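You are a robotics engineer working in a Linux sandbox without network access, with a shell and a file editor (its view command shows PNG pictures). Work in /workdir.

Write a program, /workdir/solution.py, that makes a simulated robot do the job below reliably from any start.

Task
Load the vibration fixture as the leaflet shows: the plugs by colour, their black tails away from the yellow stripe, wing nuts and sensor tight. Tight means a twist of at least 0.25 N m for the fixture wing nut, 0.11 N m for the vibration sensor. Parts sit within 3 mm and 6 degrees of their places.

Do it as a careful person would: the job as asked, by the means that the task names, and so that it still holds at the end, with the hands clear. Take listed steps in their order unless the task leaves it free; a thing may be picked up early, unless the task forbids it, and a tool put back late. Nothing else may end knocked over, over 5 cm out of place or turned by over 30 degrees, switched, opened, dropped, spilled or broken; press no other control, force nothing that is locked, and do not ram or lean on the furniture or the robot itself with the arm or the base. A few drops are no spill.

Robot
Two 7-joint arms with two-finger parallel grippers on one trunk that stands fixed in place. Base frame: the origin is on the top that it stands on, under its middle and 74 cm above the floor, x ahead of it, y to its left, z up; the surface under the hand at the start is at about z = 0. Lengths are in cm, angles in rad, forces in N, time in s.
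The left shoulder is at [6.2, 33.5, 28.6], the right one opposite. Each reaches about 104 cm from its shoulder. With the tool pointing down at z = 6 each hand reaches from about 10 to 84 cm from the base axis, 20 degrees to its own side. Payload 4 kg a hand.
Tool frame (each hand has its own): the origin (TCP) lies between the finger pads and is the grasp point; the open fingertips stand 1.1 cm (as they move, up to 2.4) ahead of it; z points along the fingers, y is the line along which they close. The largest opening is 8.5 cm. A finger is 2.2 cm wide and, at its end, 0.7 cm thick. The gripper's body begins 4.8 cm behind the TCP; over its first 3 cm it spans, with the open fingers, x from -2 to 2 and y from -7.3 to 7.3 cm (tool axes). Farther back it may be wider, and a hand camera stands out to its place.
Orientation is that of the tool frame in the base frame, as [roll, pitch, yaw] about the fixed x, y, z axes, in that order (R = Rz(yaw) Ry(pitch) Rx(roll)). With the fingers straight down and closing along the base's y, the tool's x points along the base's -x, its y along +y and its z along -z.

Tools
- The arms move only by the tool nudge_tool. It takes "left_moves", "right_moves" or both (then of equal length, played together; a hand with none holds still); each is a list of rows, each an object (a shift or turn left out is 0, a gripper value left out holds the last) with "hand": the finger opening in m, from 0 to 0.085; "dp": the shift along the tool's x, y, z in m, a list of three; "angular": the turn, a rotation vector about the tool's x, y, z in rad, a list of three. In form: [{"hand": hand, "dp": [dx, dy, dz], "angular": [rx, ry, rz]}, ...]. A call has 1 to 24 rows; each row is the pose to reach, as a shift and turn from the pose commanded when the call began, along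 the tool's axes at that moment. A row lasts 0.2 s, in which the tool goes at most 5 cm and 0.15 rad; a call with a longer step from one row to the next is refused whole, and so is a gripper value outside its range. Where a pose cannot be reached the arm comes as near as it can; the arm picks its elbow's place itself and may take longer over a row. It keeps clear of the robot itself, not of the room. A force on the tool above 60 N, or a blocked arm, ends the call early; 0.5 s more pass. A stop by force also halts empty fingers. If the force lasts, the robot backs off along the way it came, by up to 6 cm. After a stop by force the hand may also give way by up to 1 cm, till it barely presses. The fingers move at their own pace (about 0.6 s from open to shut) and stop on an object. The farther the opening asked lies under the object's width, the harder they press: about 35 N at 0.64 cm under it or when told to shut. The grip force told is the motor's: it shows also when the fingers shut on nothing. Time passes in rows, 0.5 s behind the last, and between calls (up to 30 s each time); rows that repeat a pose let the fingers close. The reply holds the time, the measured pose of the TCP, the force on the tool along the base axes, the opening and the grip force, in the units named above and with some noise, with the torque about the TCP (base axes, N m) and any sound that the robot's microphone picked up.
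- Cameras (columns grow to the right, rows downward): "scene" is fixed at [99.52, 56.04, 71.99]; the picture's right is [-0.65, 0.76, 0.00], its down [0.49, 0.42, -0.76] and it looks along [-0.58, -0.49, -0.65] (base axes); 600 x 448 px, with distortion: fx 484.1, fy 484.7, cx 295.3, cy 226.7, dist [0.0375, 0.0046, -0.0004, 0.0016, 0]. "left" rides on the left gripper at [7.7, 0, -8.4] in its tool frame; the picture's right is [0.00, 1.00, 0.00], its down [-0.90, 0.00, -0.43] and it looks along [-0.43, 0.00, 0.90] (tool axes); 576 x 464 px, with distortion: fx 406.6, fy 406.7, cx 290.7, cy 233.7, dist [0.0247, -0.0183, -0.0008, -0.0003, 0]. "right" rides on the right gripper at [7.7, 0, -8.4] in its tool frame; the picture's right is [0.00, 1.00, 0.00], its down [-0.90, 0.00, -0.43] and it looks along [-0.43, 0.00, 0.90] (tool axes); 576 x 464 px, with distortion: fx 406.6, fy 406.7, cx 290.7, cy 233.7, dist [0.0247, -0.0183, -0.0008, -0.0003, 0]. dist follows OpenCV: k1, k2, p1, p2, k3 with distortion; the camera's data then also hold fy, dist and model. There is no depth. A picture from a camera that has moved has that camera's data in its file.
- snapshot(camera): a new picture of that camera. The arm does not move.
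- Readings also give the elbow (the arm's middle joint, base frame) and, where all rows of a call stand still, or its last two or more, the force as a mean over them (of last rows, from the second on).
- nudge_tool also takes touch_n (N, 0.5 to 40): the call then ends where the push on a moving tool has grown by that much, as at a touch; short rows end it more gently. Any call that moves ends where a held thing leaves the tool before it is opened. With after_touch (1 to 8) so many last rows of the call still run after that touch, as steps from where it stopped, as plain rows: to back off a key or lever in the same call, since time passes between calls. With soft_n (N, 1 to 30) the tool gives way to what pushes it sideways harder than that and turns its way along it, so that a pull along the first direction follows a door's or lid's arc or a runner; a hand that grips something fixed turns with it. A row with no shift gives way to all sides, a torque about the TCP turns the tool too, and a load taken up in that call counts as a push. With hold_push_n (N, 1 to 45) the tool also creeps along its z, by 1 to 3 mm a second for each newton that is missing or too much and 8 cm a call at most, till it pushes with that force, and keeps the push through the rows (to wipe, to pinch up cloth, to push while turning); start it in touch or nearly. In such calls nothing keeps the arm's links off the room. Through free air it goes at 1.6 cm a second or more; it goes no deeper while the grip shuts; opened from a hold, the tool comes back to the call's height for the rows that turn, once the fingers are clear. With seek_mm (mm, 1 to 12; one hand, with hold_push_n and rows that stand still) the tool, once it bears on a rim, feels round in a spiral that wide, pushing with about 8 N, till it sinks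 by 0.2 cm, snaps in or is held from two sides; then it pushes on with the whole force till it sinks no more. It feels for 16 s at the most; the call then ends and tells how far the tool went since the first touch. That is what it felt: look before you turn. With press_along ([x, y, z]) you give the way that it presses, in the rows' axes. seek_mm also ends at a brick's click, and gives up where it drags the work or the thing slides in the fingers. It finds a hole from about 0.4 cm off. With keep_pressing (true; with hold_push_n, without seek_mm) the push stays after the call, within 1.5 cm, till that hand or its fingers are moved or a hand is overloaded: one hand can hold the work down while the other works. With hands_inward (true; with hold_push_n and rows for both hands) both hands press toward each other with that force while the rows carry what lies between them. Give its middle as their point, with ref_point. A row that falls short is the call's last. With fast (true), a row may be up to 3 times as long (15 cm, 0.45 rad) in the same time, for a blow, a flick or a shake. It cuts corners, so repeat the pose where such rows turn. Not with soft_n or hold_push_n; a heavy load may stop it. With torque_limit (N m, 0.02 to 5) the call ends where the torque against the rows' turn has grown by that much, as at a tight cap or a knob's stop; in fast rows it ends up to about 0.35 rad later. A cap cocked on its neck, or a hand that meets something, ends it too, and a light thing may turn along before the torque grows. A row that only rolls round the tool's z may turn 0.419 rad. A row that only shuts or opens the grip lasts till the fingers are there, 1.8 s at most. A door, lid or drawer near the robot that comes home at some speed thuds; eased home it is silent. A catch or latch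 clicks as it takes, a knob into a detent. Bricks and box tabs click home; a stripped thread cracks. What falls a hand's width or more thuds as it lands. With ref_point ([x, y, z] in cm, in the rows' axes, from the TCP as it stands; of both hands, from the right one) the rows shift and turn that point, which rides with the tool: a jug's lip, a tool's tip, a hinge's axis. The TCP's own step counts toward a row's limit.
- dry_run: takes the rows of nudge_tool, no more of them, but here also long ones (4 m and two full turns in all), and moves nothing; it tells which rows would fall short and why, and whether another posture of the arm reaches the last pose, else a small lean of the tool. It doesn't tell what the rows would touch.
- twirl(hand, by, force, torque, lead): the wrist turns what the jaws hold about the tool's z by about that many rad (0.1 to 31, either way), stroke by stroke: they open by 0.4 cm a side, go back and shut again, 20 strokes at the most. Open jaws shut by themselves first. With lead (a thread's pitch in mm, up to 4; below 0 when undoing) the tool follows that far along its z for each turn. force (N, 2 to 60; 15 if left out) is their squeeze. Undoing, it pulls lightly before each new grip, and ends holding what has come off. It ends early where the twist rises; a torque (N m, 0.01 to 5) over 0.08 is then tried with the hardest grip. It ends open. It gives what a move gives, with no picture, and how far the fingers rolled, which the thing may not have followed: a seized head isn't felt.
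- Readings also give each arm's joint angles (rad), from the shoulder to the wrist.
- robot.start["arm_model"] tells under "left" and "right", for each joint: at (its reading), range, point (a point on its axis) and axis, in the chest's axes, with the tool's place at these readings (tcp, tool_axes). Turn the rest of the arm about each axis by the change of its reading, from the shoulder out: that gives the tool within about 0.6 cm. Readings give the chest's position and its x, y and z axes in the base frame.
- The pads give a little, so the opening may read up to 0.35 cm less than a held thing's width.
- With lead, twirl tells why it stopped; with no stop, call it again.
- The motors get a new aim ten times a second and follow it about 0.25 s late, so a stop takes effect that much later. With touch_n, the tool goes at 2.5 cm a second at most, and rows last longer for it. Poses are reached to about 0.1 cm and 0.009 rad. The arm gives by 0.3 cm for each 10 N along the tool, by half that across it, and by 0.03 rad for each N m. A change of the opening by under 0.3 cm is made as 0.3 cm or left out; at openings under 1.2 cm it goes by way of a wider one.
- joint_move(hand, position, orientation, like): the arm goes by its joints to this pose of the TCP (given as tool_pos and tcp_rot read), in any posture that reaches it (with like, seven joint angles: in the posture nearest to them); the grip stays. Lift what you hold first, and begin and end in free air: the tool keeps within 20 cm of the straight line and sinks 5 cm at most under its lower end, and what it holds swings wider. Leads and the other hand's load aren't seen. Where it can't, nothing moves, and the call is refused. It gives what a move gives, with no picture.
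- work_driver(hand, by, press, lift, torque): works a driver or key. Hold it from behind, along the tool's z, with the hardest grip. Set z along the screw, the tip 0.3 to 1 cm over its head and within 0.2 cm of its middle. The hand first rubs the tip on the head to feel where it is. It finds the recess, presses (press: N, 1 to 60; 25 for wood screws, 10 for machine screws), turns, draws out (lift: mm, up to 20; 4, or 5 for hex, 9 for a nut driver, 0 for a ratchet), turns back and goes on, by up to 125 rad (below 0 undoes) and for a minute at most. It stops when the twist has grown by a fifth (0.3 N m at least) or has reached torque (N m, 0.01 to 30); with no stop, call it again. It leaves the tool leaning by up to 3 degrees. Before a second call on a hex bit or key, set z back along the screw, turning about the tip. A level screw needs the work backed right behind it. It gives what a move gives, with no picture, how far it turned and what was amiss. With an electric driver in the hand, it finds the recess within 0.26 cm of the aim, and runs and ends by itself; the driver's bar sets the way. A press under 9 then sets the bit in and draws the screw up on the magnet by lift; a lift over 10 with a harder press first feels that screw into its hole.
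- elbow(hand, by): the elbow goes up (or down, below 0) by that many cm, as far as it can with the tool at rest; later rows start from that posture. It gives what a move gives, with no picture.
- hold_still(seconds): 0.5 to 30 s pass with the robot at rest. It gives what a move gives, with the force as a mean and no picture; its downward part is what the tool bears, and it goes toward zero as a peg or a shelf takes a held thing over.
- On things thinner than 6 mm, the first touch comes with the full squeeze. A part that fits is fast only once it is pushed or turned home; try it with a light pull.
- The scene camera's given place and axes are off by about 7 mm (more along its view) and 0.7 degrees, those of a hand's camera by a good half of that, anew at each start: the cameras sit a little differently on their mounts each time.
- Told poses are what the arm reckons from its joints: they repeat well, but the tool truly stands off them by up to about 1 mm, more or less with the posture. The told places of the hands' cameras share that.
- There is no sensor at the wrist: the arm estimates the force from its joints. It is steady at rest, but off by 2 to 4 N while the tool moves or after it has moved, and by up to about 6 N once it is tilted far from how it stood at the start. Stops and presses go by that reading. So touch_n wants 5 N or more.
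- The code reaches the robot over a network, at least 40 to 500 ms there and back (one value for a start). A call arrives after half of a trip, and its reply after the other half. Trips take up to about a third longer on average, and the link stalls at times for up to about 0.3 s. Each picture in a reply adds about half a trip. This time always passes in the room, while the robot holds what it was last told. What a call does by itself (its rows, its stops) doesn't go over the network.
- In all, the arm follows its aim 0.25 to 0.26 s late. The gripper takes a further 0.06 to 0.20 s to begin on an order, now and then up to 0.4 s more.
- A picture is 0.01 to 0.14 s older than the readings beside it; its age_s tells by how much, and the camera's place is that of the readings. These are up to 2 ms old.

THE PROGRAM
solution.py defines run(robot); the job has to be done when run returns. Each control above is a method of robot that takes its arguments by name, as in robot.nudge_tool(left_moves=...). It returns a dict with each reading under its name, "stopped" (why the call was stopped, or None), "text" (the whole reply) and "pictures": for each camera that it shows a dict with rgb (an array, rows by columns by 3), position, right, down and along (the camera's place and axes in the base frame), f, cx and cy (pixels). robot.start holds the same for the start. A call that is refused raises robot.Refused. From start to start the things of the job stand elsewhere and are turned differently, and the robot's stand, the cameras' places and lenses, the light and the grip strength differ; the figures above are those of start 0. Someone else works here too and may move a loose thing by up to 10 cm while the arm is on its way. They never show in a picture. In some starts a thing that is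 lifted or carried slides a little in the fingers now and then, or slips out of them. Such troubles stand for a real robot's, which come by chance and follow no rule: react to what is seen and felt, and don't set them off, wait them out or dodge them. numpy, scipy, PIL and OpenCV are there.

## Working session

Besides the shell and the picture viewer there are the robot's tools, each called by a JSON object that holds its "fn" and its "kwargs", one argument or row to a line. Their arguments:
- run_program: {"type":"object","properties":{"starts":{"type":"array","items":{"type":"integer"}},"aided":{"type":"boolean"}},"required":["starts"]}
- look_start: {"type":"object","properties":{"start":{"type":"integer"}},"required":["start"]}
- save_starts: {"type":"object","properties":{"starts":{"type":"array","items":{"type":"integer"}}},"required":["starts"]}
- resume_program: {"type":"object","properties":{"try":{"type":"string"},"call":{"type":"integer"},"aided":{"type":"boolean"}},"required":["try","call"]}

Start 0 reads:
time_s: 0.0
left_tool_pos: [33.31, 17.47, 36.74]
left_tcp_rot: [-3.141, 0.0, -3.14]
left_wrist_force: [0.0, 0.0, 0.0]
left_moment: [0.0, 0.0, 0.0]
left_width: 8.53
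left_gripper_force: 0.0
left_joint angles: [0.473, 0.005, -0.04, 1.662, 0.0, 1.475, 2.628]
left_elbow: [6.39, 33.41, 70.72]
right_tool_pos: [42.27, -18.2, 37.51]
right_tcp_rot: [3.142, 0.0, -3.141]
right_wrist_force: [0.0, 0.0, 0.0]
right_moment: [0.0, 0.0, 0.0]
right_width: 8.53
right_gripper_force: 0.1
right_joint angles: [-0.326, 0.318, -1.0, 1.41, 0.265, 1.557, 2.487]
right_elbow: [17.69, -37.81, 68.7]
chest position: [-0.01, 0.0, 28.58]
chest axes: [[1.0, 0.0004, 0.0], [-0.0004, 1.0, 0.0], [0.0, 0.0, 1.0]]
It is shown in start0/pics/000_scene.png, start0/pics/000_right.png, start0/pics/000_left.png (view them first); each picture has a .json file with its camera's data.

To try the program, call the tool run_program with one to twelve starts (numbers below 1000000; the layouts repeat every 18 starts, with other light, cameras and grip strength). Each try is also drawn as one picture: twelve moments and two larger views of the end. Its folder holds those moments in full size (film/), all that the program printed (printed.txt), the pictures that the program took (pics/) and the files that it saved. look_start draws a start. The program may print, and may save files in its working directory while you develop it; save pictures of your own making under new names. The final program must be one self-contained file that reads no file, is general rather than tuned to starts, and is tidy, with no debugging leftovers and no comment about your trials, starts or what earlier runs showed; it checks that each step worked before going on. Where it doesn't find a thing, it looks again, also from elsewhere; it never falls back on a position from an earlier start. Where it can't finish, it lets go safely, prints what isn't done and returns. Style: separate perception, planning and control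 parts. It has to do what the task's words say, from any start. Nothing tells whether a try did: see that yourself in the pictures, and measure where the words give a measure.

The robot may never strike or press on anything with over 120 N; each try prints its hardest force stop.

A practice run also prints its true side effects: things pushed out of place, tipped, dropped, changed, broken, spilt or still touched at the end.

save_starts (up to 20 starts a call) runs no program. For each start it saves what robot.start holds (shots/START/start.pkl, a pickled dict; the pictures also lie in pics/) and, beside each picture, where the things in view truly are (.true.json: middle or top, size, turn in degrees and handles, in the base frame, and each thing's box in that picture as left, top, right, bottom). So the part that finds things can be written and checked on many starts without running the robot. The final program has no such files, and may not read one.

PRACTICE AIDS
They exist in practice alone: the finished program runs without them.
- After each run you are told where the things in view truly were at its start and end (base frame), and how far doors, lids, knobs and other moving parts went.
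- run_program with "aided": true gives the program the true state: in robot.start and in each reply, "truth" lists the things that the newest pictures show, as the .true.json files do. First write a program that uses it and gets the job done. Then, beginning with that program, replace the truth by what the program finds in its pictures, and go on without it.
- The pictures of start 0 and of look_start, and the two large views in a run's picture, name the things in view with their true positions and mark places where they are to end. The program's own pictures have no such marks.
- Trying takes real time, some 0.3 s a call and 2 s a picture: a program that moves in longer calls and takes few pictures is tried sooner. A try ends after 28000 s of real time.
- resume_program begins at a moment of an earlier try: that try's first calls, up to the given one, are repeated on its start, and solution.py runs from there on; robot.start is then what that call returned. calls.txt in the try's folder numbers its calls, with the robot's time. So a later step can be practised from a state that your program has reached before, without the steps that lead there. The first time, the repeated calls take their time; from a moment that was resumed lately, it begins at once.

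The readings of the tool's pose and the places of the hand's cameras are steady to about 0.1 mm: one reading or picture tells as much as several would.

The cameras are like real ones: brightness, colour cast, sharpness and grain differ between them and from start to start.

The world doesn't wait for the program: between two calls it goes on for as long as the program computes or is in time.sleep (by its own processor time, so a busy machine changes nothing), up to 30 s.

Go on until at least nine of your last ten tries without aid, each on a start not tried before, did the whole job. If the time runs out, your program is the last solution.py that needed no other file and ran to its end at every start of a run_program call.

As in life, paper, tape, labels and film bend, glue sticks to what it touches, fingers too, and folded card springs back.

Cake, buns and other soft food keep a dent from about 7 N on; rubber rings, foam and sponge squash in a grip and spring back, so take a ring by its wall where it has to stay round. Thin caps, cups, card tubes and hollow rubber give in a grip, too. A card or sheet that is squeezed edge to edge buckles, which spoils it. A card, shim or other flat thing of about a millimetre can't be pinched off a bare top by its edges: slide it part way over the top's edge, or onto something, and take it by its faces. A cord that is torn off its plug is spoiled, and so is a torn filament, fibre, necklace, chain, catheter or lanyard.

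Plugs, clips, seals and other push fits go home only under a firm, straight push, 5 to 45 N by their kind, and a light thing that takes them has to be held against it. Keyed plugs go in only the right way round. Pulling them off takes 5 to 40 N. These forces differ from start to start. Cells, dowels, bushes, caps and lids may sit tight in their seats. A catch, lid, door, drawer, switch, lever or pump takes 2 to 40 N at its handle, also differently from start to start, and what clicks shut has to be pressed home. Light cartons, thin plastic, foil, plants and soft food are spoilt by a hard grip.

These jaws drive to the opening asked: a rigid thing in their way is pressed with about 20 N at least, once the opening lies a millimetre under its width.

```bash
cd /workdir; ls -laR . | head -50; for f in start0/pics/*.json; do echo $f; cat $f; echo; done; nproc; free -g; python3 -V
```

```text
.:
total 16
drwxr-xr-x  4 agent agent 4096 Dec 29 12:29 .
drwxr-xr-x 22 root  root  4096 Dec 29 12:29 ..
drwxr-xr-x  2 agent agent 4096 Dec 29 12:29 pics
drwxr-xr-x  3 agent agent 4096 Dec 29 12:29 start0

./pics:
total 8
drwxr-xr-x 2 agent agent 4096 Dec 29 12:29 .
drwxr-xr-x 4 agent agent 4096 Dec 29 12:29 ..

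./start0:
total 12
drwxr-xr-x 3 agent agent 4096 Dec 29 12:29 .
drwxr-xr-x 4 agent agent 4096 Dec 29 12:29 ..
drwxr-xr-x 2 agent agent 4096 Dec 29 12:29 pics

./start0/pics:
total 1100
drwxr-xr-x 2 agent agent   4096 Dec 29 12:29 .
drwxr-xr-x 3 agent agent   4096 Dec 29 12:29 ..
-rw-r--r-- 1 agent agent    274 Jan  1  1970 000_left.json
-rw-r--r-- 1 agent agent 352234 Jan  1  1970 000_left.png
-rw-r--r-- 1 agent agent    275 Jan  1  1970 000_right.json
-rw-r--r-- 1 agent agent 337289 Jan  1  1970 000_right.png
-rw-r--r-- 1 agent agent    272 Jan  1  1970 000_scene.json
-rw-r--r-- 1 agent agent 410041 Jan  1  1970 000_scene.png
start0/pics/000_left.json
{"position": [25.61, 17.47, 45.11], "right": [-0.0022, 1.0, -0.0012], "down": [0.9026, 0.0025, 0.4307], "along": [0.4307, -0.0002, -0.9026], "f": 406.6, "cx": 290.7, "cy": 233.7, "fy": 406.7, "dist": [0.0247, -0.0183, -0.0008, -0.0003, 0], "model": "radial", "age_s": 0.107}
start0/pics/000_right.json
{"position": [34.61, -18.11, 45.97], "right": [-0.0012, 1.0, -0.0016], "down": [0.9026, 0.0017, 0.4305], "along": [0.4305, -0.0009, -0.9026], "f": 406.6, "cx": 290.7, "cy": 233.7, "fy": 406.7, "dist": [0.0247, -0.0183, -0.0008, -0.0003, 0], "model": "radial", "age_s": 0.118}
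start0/pics/000_scene.json
{"position": [99.52, 56.04, 71.99], "right": [-0.649, 0.7608, 0.0], "down": [0.4942, 0.4215, -0.7603], "along": [-0.5785, -0.4934, -0.6496], "f": 484.1, "cx": 295.3, "cy": 226.7, "fy": 484.7, "dist": [0.0375, 0.0046, -0.0004, 0.0016, 0], "model": "radial", "age_s": 0.112}
2
               total        used        free      shared  buff/cache   available
Mem:               3           0           3           0           0           3
Swap:              0           0           0
Python 3.13.15
```

View /workdir/start0/pics/000_scene.png

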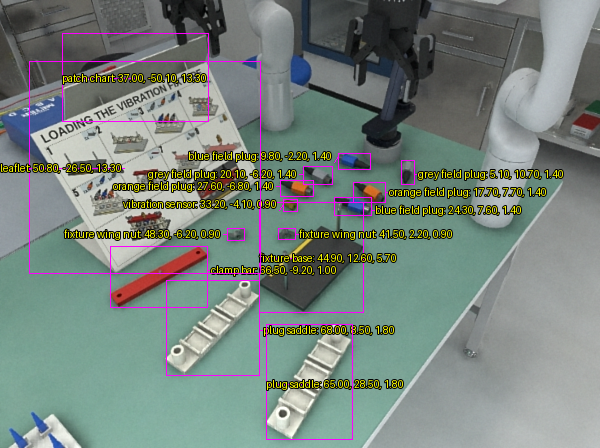

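View /workdir/start0/pics/000_right.png

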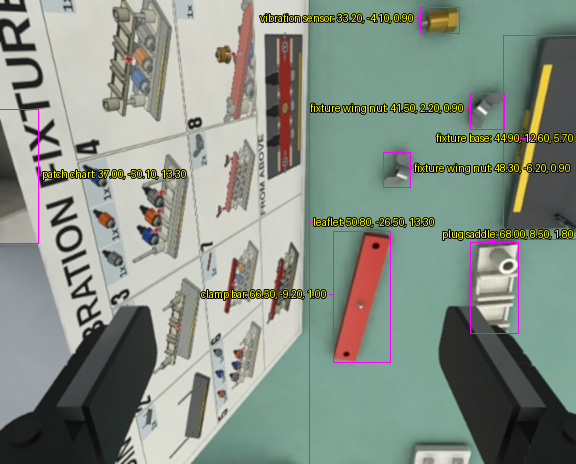

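View /workdir/start0/pics/000_left.png

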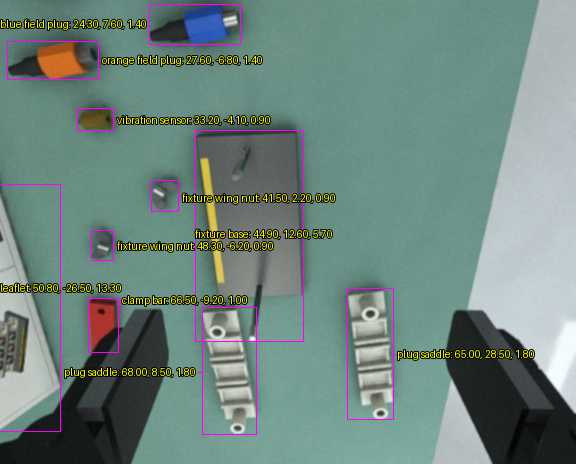

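{"fn": "save_starts", "kwargs": {
  "starts": [0,1,2,3,4,5,6,7,8,9,10,11,12,13,14,15,16,17]
}}

```text
shots/0: start.pkl, pics/000_scene.true.json, pics/000_right.true.json, pics/000_left.true.json
shots/1: start.pkl, pics/000_scene.true.json, pics/000_right.true.json, pics/000_left.true.json
shots/2: start.pkl, pics/000_scene.true.json, pics/000_right.true.json, pics/000_left.true.json
shots/3: start.pkl, pics/000_scene.true.json, pics/000_right.true.json, pics/000_left.true.json
shots/4: start.pkl, pics/000_scene.true.json, pics/000_right.true.json, pics/000_left.true.json
shots/5: start.pkl, pics/000_scene.true.json, pics/000_right.true.json, pics/000_left.true.json
shots/6: start.pkl, pics/000_scene.true.json, pics/000_right.true.json, pics/000_left.true.json
shots/7: start.pkl, pics/000_scene.true.json, pics/000_right.true.json, pics/000_left.true.json
shots/8: start.pkl, pics/000_scene.true.json, pics/000_right.true.json, pics/000_left.true.json
shots/9: start.pkl, pics/000_scene.true.json, pics/000_right.true.json, pics/000_left.true.json
shots/10: start.pkl, pics/000_scene.true.json, pics/000_right.true.json, pics/000_left.true.json
shots/11: start.pkl, pics/000_scene.true.json, pics/000_right.true.json, pics/000_left.true.json
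shots/12: start.pkl, pics/000_scene.true.json, pics/000_right.true.json, pics/000_left.true.json
shots/13: start.pkl, pics/000_scene.true.json, pics/000_right.true.json, pics/000_left.true.json
shots/14: start.pkl, pics/000_scene.true.json, pics/000_right.true.json, pics/000_left.true.json
shots/15: start.pkl, pics/000_scene.true.json, pics/000_right.true.json, pics/000_left.true.json
shots/16: start.pkl, pics/000_scene.true.json, pics/000_right.true.json, pics/000_left.true.json
shots/17: start.pkl, pics/000_scene.true.json, pics/000_right.true.json, pics/000_left.true.json
```

{"fn": "look_start", "kwargs": {
  "start": 1
}}

```text
time_s: 0.0
left_tool_pos: [36.03, 28.64, 38.78]
left_tcp_rot: [-3.14, 0.0, -3.141]
left_wrist_force: [0.0, 0.0, 0.0]
left_moment: [0.0, 0.0, 0.0]
left_width: 8.5
left_gripper_force: 0.0
left_joint angles: [1.874, -0.424, 1.201, 1.653, 0.394, 1.644, 2.466]
left_elbow: [11.9, 48.71, 67.2]
right_tool_pos: [37.36, -4.56, 33.99]
right_tcp_rot: [-3.141, 0.002, -3.141]
right_wrist_force: [0.0, 0.0, 0.0]
right_moment: [0.0, 0.0, 0.0]
right_width: 8.5
right_gripper_force: 0.2
right_joint angles: [0.595, 0.278, -0.188, 1.431, 0.052, 1.436, 2.356]
right_elbow: [15.8, -27.0, 69.1]
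chest position: [0.01, 0.01, 28.58]
chest axes: [[1.0, 0.0, 0.0], [0.0, 1.0, 0.0], [0.0, 0.0, 1.0]]
pictures: runs/002_start1/pics/000_scene.png, runs/002_start1/pics/000_right.png, runs/002_start1/pics/000_left.png
```

```bash
cd /workdir; ls -R shots/0 runs; python3 -c "
import json,pickle
for c in ['scene','left','right']:
    print(c, open(f'shots/0/pics/000_{c}.true.json').read())
s=pickle.load(open('shots/0/start.pkl','rb'))
for k,v in s.items():
    if k!='pictures': print(k, v)
for k,v in s['pictures'].items(): print(k, {a:b for a,b in v.items() if a!='rgb'})
"
```

```text
runs:
002_start1

runs/002_start1:
pics

runs/002_start1/pics:
000_left.json
000_left.png
000_right.json
000_right.png
000_scene.json
000_scene.png

shots/0:
pics
start.pkl

shots/0/pics:
000_left.json
000_left.png
000_left.true.json
000_right.json
000_right.png
000_right.true.json
000_scene.json
000_scene.png
000_scene.true.json
scene {"time_s": 0.0, "things": [{"name": "fixture base", "centre": [44.9, 12.6, 5.7], "size": [21.0, 11.0, 11.5], "yaw": 3.0, "tilt": 0, "foot_top_z": [0.0, 11.5], "box": [259, 202, 363, 312]}, {"name": "plug saddle", "centre": [68.0, 8.5, 1.8], "size": [20.0, 4.6, 3.6], "yaw": -174.0, "tilt": 0, "foot_top_z": [0.0, 3.6], "box": [166, 280, 259, 375]}, {"name": "blue field plug", "centre": [24.3, 7.6, 1.4], "size": [2.8, 8.7, 2.8], "yaw": -169.0, "tilt": 0, "foot_top_z": [0.0, 2.8], "box": [334, 197, 371, 215]}, {"name": "orange field plug", "centre": [17.7, 7.7, 1.4], "size": [2.8, 8.7, 2.8], "yaw": 173.0, "tilt": 0, "foot_top_z": [0.0, 2.8], "box": [353, 182, 385, 202]}, {"name": "grey field plug", "centre": [5.1, 10.7, 1.4], "size": [2.8, 8.7, 2.8], "yaw": -65.0, "tilt": 0, "foot_top_z": [0.0, 2.8], "box": [401, 160, 414, 184]}, {"name": "plug saddle", "centre": [65.0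, 28.5, 1.8], "size": [20.0, 4.6, 3.6], "yaw": 10.0, "tilt": 0, "foot_top_z": [0.0, 3.6], "box": [266, 324, 352, 439]}, {"name": "grey field plug", "centre": [20.1, -6.2, 1.4], "size": [2.8, 8.7, 2.8], "yaw": 179.0, "tilt": 0, "foot_top_z": [0.0, 2.8], "box": [303, 166, 332, 184]}, {"name": "blue field plug", "centre": [9.8, -2.2, 1.4], "size": [2.8, 8.7, 2.8], "yaw": 7.0, "tilt": 0, "foot_top_z": [0.0, 2.8], "box": [338, 153, 370, 169]}, {"name": "orange field plug", "centre": [27.6, -6.8, 1.4], "size": [2.8, 8.7, 2.8], "yaw": -169.0, "tilt": 0, "foot_top_z": [0.0, 2.8], "box": [280, 180, 313, 196]}, {"name": "clamp bar", "centre": [66.5, -9.2, 1.0], "size": [20.0, 3.2, 1.9], "yaw": -9.0, "tilt": 0, "foot_top_z": [0.0, 1.9], "box": [110, 246, 207, 307]}, {"name": "fixture wing nut", "centre": [41.5, 2.2, 0.9], "size": [3.9, 1.7, 2.0], "yaw": 146.0, "tilt": 90, "foot_top_z": [0.0, 1.7], "box": [278, 228, 295, 239]}, {"name": "fixture wing nut", "centre": [48.3, -6.2, 0.9], "size": [3.9, 1.7, 2.0], "yaw": -21.0, "tilt": 90, "foot_top_z": [0.0, 1.7], "box": [227, 228, 244, 240]}, {"name": "vibration sensor", "centre": [33.2, -4.1, 0.9], "size": [1.9, 2.2, 3.2], "yaw": -84.0, "tilt": 92, "foot_top_z": [-0.1, 1.9], "box": [283, 199, 297, 211]}, {"name": "leaflet", "centre": [50.8, -26.5, 13.3], "size": [42.0, 19.3, 26.5], "yaw": 180.0, "tilt": 0, "foot_top_z": [0.0, 26.5], "box": [29, 61, 260, 273]}, {"name": "patch chart", "centre": [37.0, -50.1, 13.3], "size": [42.0, 19.3, 26.5], "yaw": 0.0, "tilt": 0, "foot_top_z": [0.0, 26.5], "box": [62, 33, 208, 121]}]}
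left {"time_s": 0.0, "things": [{"name": "fixture base", "centre": [44.9, 12.6, 5.7], "size": [21.0, 11.0, 11.5], "yaw": 3.0, "tilt": 0, "foot_top_z": [0.0, 11.5], "box": [195, 130, 303, 341]}, {"name": "plug saddle", "centre": [68.0, 8.5, 1.8], "size": [20.0, 4.6, 3.6], "yaw": -174.0, "tilt": 0, "foot_top_z": [0.0, 3.6], "box": [202, 307, 256, 434]}, {"name": "blue field plug", "centre": [24.3, 7.6, 1.4], "size": [2.8, 8.7, 2.8], "yaw": -169.0, "tilt": 0, "foot_top_z": [0.0, 2.8], "box": [149, 4, 240, 44]}, {"name": "orange field plug", "centre": [17.7, 7.7, 1.4], "size": [2.8, 8.7, 2.8], "yaw": 173.0, "tilt": 0, "foot_top_z": [0.0, 2.8]}, {"name": "grey field plug", "centre": [5.1, 10.7, 1.4], "size": [2.8, 8.7, 2.8], "yaw": -65.0, "tilt": 0, "foot_top_z": [0.0, 2.8]}, {"name": "plug saddle", "centre": [65.0, 28.5, 1.8], "size": [20.0, 4.6, 3.6], "yaw": 10.0, "tilt": 0, "foot_top_z": [0.0, 3.6], "box": [347, 288, 393, 419]}, {"name": "grey field plug", "centre": [20.1, -6.2, 1.4], "size": [2.8, 8.7, 2.8], "yaw": 179.0, "tilt": 0, "foot_top_z": [0.0, 2.8]}, {"name": "blue field plug", "centre": [9.8, -2.2, 1.4], "size": [2.8, 8.7, 2.8], "yaw": 7.0, "tilt": 0, "foot_top_z": [0.0, 2.8]}, {"name": "orange field plug", "centre": [27.6, -6.8, 1.4], "size": [2.8, 8.7, 2.8], "yaw": -169.0, "tilt": 0, "foot_top_z": [0.0, 2.8], "box": [7, 41, 98, 79]}, {"name": "clamp bar", "centre": [66.5, -9.2, 1.0], "size": [20.0, 3.2, 1.9], "yaw": -9.0, "tilt": 0, "foot_top_z": [0.0, 1.9], "box": [88, 298, 118, 352]}, {"name": "fixture wing nut", "centre": [41.5, 2.2, 0.9], "size": [3.9, 1.7, 2.0], "yaw": 146.0, "tilt": 90, "foot_top_z": [0.0, 1.7], "box": [151, 180, 178, 211]}, {"name": "fixture wing nut", "centre": [48.3, -6.2, 0.9], "size": [3.9, 1.7, 2.0], "yaw": -21.0, "tilt": 90, "foot_top_z":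 [0.0, 1.7], "box": [91, 230, 113, 260]}, {"name": "vibration sensor", "centre": [33.2, -4.1, 0.9], "size": [1.9, 2.2, 3.2], "yaw": -84.0, "tilt": 92, "foot_top_z": [-0.1, 1.9], "box": [77, 108, 113, 130]}, {"name": "leaflet", "centre": [50.8, -26.5, 13.3], "size": [42.0, 19.3, 26.5], "yaw": 180.0, "tilt": 0, "foot_top_z": [0.0, 26.5], "box": [-3, 184, 60, 431]}, {"name": "patch chart", "centre": [37.0, -50.1, 13.3], "size": [42.0, 19.3, 26.5], "yaw": 0.0, "tilt": 0, "foot_top_z": [0.0, 26.5]}]}
right {"time_s": 0.0, "things": [{"name": "fixture base", "centre": [44.9, 12.6, 5.7], "size": [21.0, 11.0, 11.5], "yaw": 3.0, "tilt": 0, "foot_top_z": [0.0, 11.5], "box": [503, 35, 584, 239]}, {"name": "plug saddle", "centre": [68.0, 8.5, 1.8], "size": [20.0, 4.6, 3.6], "yaw": -174.0, "tilt": 0, "foot_top_z": [0.0, 3.6], "box": [470, 242, 518, 333]}, {"name": "blue field plug", "centre": [24.3, 7.6, 1.4], "size": [2.8, 8.7, 2.8], "yaw": -169.0, "tilt": 0, "foot_top_z": [0.0, 2.8]}, {"name": "orange field plug", "centre": [17.7, 7.7, 1.4], "size": [2.8, 8.7, 2.8], "yaw": 173.0, "tilt": 0, "foot_top_z": [0.0, 2.8]}, {"name": "grey field plug", "centre": [5.1, 10.7, 1.4], "size": [2.8, 8.7, 2.8], "yaw": -65.0, "tilt": 0, "foot_top_z": [0.0, 2.8]}, {"name": "plug saddle", "centre": [65.0, 28.5, 1.8], "size": [20.0, 4.6, 3.6], "yaw": 10.0, "tilt": 0, "foot_top_z": [0.0, 3.6]}, {"name": "grey field plug", "centre": [20.1, -6.2, 1.4], "size": [2.8, 8.7, 2.8], "yaw": 179.0, "tilt": 0, "foot_top_z": [0.0, 2.8]}, {"name": "blue field plug", "centre": [9.8, -2.2, 1.4], "size": [2.8, 8.7, 2.8], "yaw": 7.0, "tilt": 0, "foot_top_z": [0.0, 2.8]}, {"name": "orange field plug", "centre": [27.6, -6.8, 1.4], "size": [2.8, 8.7, 2.8], "yaw": -169.0, "tilt": 0, "foot_top_z": [0.0, 2.8]}, {"name": "clamp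 bar", "centre": [66.5, -9.2, 1.0], "size": [20.0, 3.2, 1.9], "yaw": -9.0, "tilt": 0, "foot_top_z": [0.0, 1.9], "box": [333, 231, 390, 362]}, {"name": "fixture wing nut", "centre": [41.5, 2.2, 0.9], "size": [3.9, 1.7, 2.0], "yaw": 146.0, "tilt": 90, "foot_top_z": [0.0, 1.7], "box": [470, 93, 504, 129]}, {"name": "fixture wing nut", "centre": [48.3, -6.2, 0.9], "size": [3.9, 1.7, 2.0], "yaw": -21.0, "tilt": 90, "foot_top_z": [0.0, 1.7], "box": [383, 152, 410, 187]}, {"name": "vibration sensor", "centre": [33.2, -4.1, 0.9], "size": [1.9, 2.2, 3.2], "yaw": -84.0, "tilt": 92, "foot_top_z": [-0.1, 1.9], "box": [420, 7, 459, 33]}, {"name": "leaflet", "centre": [50.8, -26.5, 13.3], "size": [42.0, 19.3, 26.5], "yaw": 180.0, "tilt": 0, "foot_top_z": [0.0, 26.5], "box": [-3, -2, 309, 468]}, {"name": "patch chart", "centre": [37.0, -50.1, 13.3], "size": [42.0, 19.3, 26.5], "yaw": 0.0, "tilt": 0, "foot_top_z": [0.0, 26.5], "box": [-3, 109, 38, 243]}]}
stopped None
text time_s: 0.0
left_tool_pos: [33.31, 17.47, 36.74]
left_tcp_rot: [-3.141, 0.0, -3.14]
left_wrist_force: [0.0, 0.0, 0.0]
left_moment: [0.0, 0.0, 0.0]
left_width: 8.53
left_gripper_force: 0.0
left_joint angles: [0.473, 0.005, -0.04, 1.662, 0.0, 1.475, 2.628]
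left_elbow: [6.39, 33.41, 70.72]
right_tool_pos: [42.27, -18.2, 37.51]
right_tcp_rot: [3.142, 0.0, -3.141]
right_wrist_force: [0.0, 0.0, 0.0]
right_moment: [0.0, 0.0, 0.0]
right_width: 8.53
right_gripper_force: 0.1
right_joint angles: [-0.326, 0.318, -1.0, 1.41, 0.265, 1.557, 2.487]
right_elbow: [17.69, -37.81, 68.7]
chest position: [-0.01, 0.0, 28.58]
chest axes: [[1.0, 0.0004, 0.0], [-0.0004, 1.0, 0.0], [0.0, 0.0, 1.0]]
time_s 0.0
left_tool_pos [33.31, 17.47, 36.74]
left_tcp_rot [-3.141, 0.0, -3.14]
left_wrist_force [0.0, 0.0, 0.0]
left_moment [0.0, 0.0, 0.0]
left_width 8.53
left_gripper_force 0.0
left_joint angles [0.473, 0.005, -0.04, 1.662, 0.0, 1.475, 2.628]
left_elbow [6.39, 33.41, 70.72]
right_tool_pos [42.27, -18.2, 37.51]
right_tcp_rot [3.142, 0.0, -3.141]
right_wrist_force [0.0, 0.0, 0.0]
right_moment [0.0, 0.0, 0.0]
right_width 8.53
right_gripper_force 0.1
right_joint angles [-0.326, 0.318, -1.0, 1.41, 0.265, 1.557, 2.487]
right_elbow [17.69, -37.81, 68.7]
chest position [-0.01, 0.0, 28.58]
chest axes [[1.0, 0.0004, 0.0], [-0.0004, 1.0, 0.0], [0.0, 0.0, 1.0]]
arm_model {'left': {'at': [0.47368, 0.00436, -0.03944, 1.66155, 0.00035, 1.47533, 2.62794], 'range': [[-3.05433, 3.05433], [-2.19911, 2.19911], [-3.05433, 3.05433], [0.03491, 2.53073], [-3.05433, 3.05433], [-2.04204, 2.04204], [-3.05433, 3.05433]], 'point': [[6.0, 33.0, -12.83], [6.25, 33.48, 0.0], [6.62, 34.0, 21.04], [6.39, 33.4, 42.08], [24.15, 22.66, 40.1], [33.33, 17.47, 39.09], [33.33, 17.45, 22.35]], 'axis': [[0.0, 0.0, -1.0], [0.4562, 0.8899, 0.0], [0.004, -0.002, 1.0], [0.4909, 0.8712, -0.0002], [0.8672, -0.4887, -0.0951], [0.491, 0.8712, 0.0001], [0.0003, -0.0001, -1.0]], 'slides': [False, False, False, False, False, False, False], 'tcp': [33.33, 17.45, 8.14], 'tool_axes': [[-1.0, -0.0005, -0.0003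], [-0.0005, 1.0, -0.0001], [0.0003, -0.0001, -1.0]]}, 'right': {'at': [-0.32655, 0.3173, -0.9999, 1.40935, 0.26581, 1.55683, 2.48797], 'range': [[-3.05433, 3.05433], [-2.19911, 2.19911], [-3.05433, 3.05433], [0.03491, 2.53073], [-3.05433, 3.05433], [-2.04204, 2.04204], [-3.05433, 3.05433]], 'point': [[6.0, -33.0, -12.83], [5.83, -33.51, 0.0], [11.84, -36.22, 19.99], [17.68, -37.83, 40.15], [33.86, -24.67, 40.03], [42.26, -18.22, 39.88], [42.25, -18.21, 23.14]], 'axis': [[0.0, 0.0, 1.0], [0.3208, 0.9471, 0.0], [-0.2954, 0.1001, -0.9501], [-0.5837, 0.7684, 0.2625], [-0.7939, -0.6079, 0.0137], [-0.6079, 0.794, -0.0003], [-0.0004, 0.0001, 1.0]], 'slides': [False, False, False, False, False, False, False], 'tcp': [42.26, -18.21, 8.93], 'tool_axes': [[-1.0, 0.0002, -0.0004], [0.0002, 1.0, -0.0001], [0.0004, -0.0001, -1.0]]}}
scene {'position': array([99.52, 56.04, 71.99]), 'right': array([-0.649 ,  0.7608,  0.    ]), 'down': array([ 0.4942,  0.4215, -0.7603]), 'along': array([-0.5785, -0.4934, -0.6496]), 'f': 484.1, 'cx': 295.3, 'cy': 226.7, 'fy': 484.7, 'dist': array([ 0.0375,  0.0046, -0.0004,  0.0016,  0.    ]), 'model': 'radial', 'age_s': 0.112}
right {'position': array([ 34.61, -18.11,  45.97]), 'right': array([-0.0012,  1.    , -0.0016]), 'down': array([0.9026, 0.0017, 0.4305]), 'along': array([ 4.305e-01, -9.000e-04, -9.026e-01]), 'f': 406.6, 'cx': 290.7, 'cy': 233.7, 'fy': 406.7, 'dist': array([ 0.0247, -0.0183, -0.0008, -0.0003,  0.    ]), 'model': 'radial', 'age_s': 0.118}
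left {'position': array([25.61, 17.47, 45.11]), 'right': array([-0.0022,  1.    , -0.0012]), 'down': array([0.9026, 0.0025, 0.4307]), 'along': array([ 4.307e-01, -2.000e-04, -9.026e-01]), 'f': 406.6, 'cx': 290.7, 'cy': 233.7, 'fy': 406.7, 'dist': array([ 0.0247, -0.0183, -0.0008, -0.0003,  0.    ]), 'model': 'radial', 'age_s': 0.107}
```

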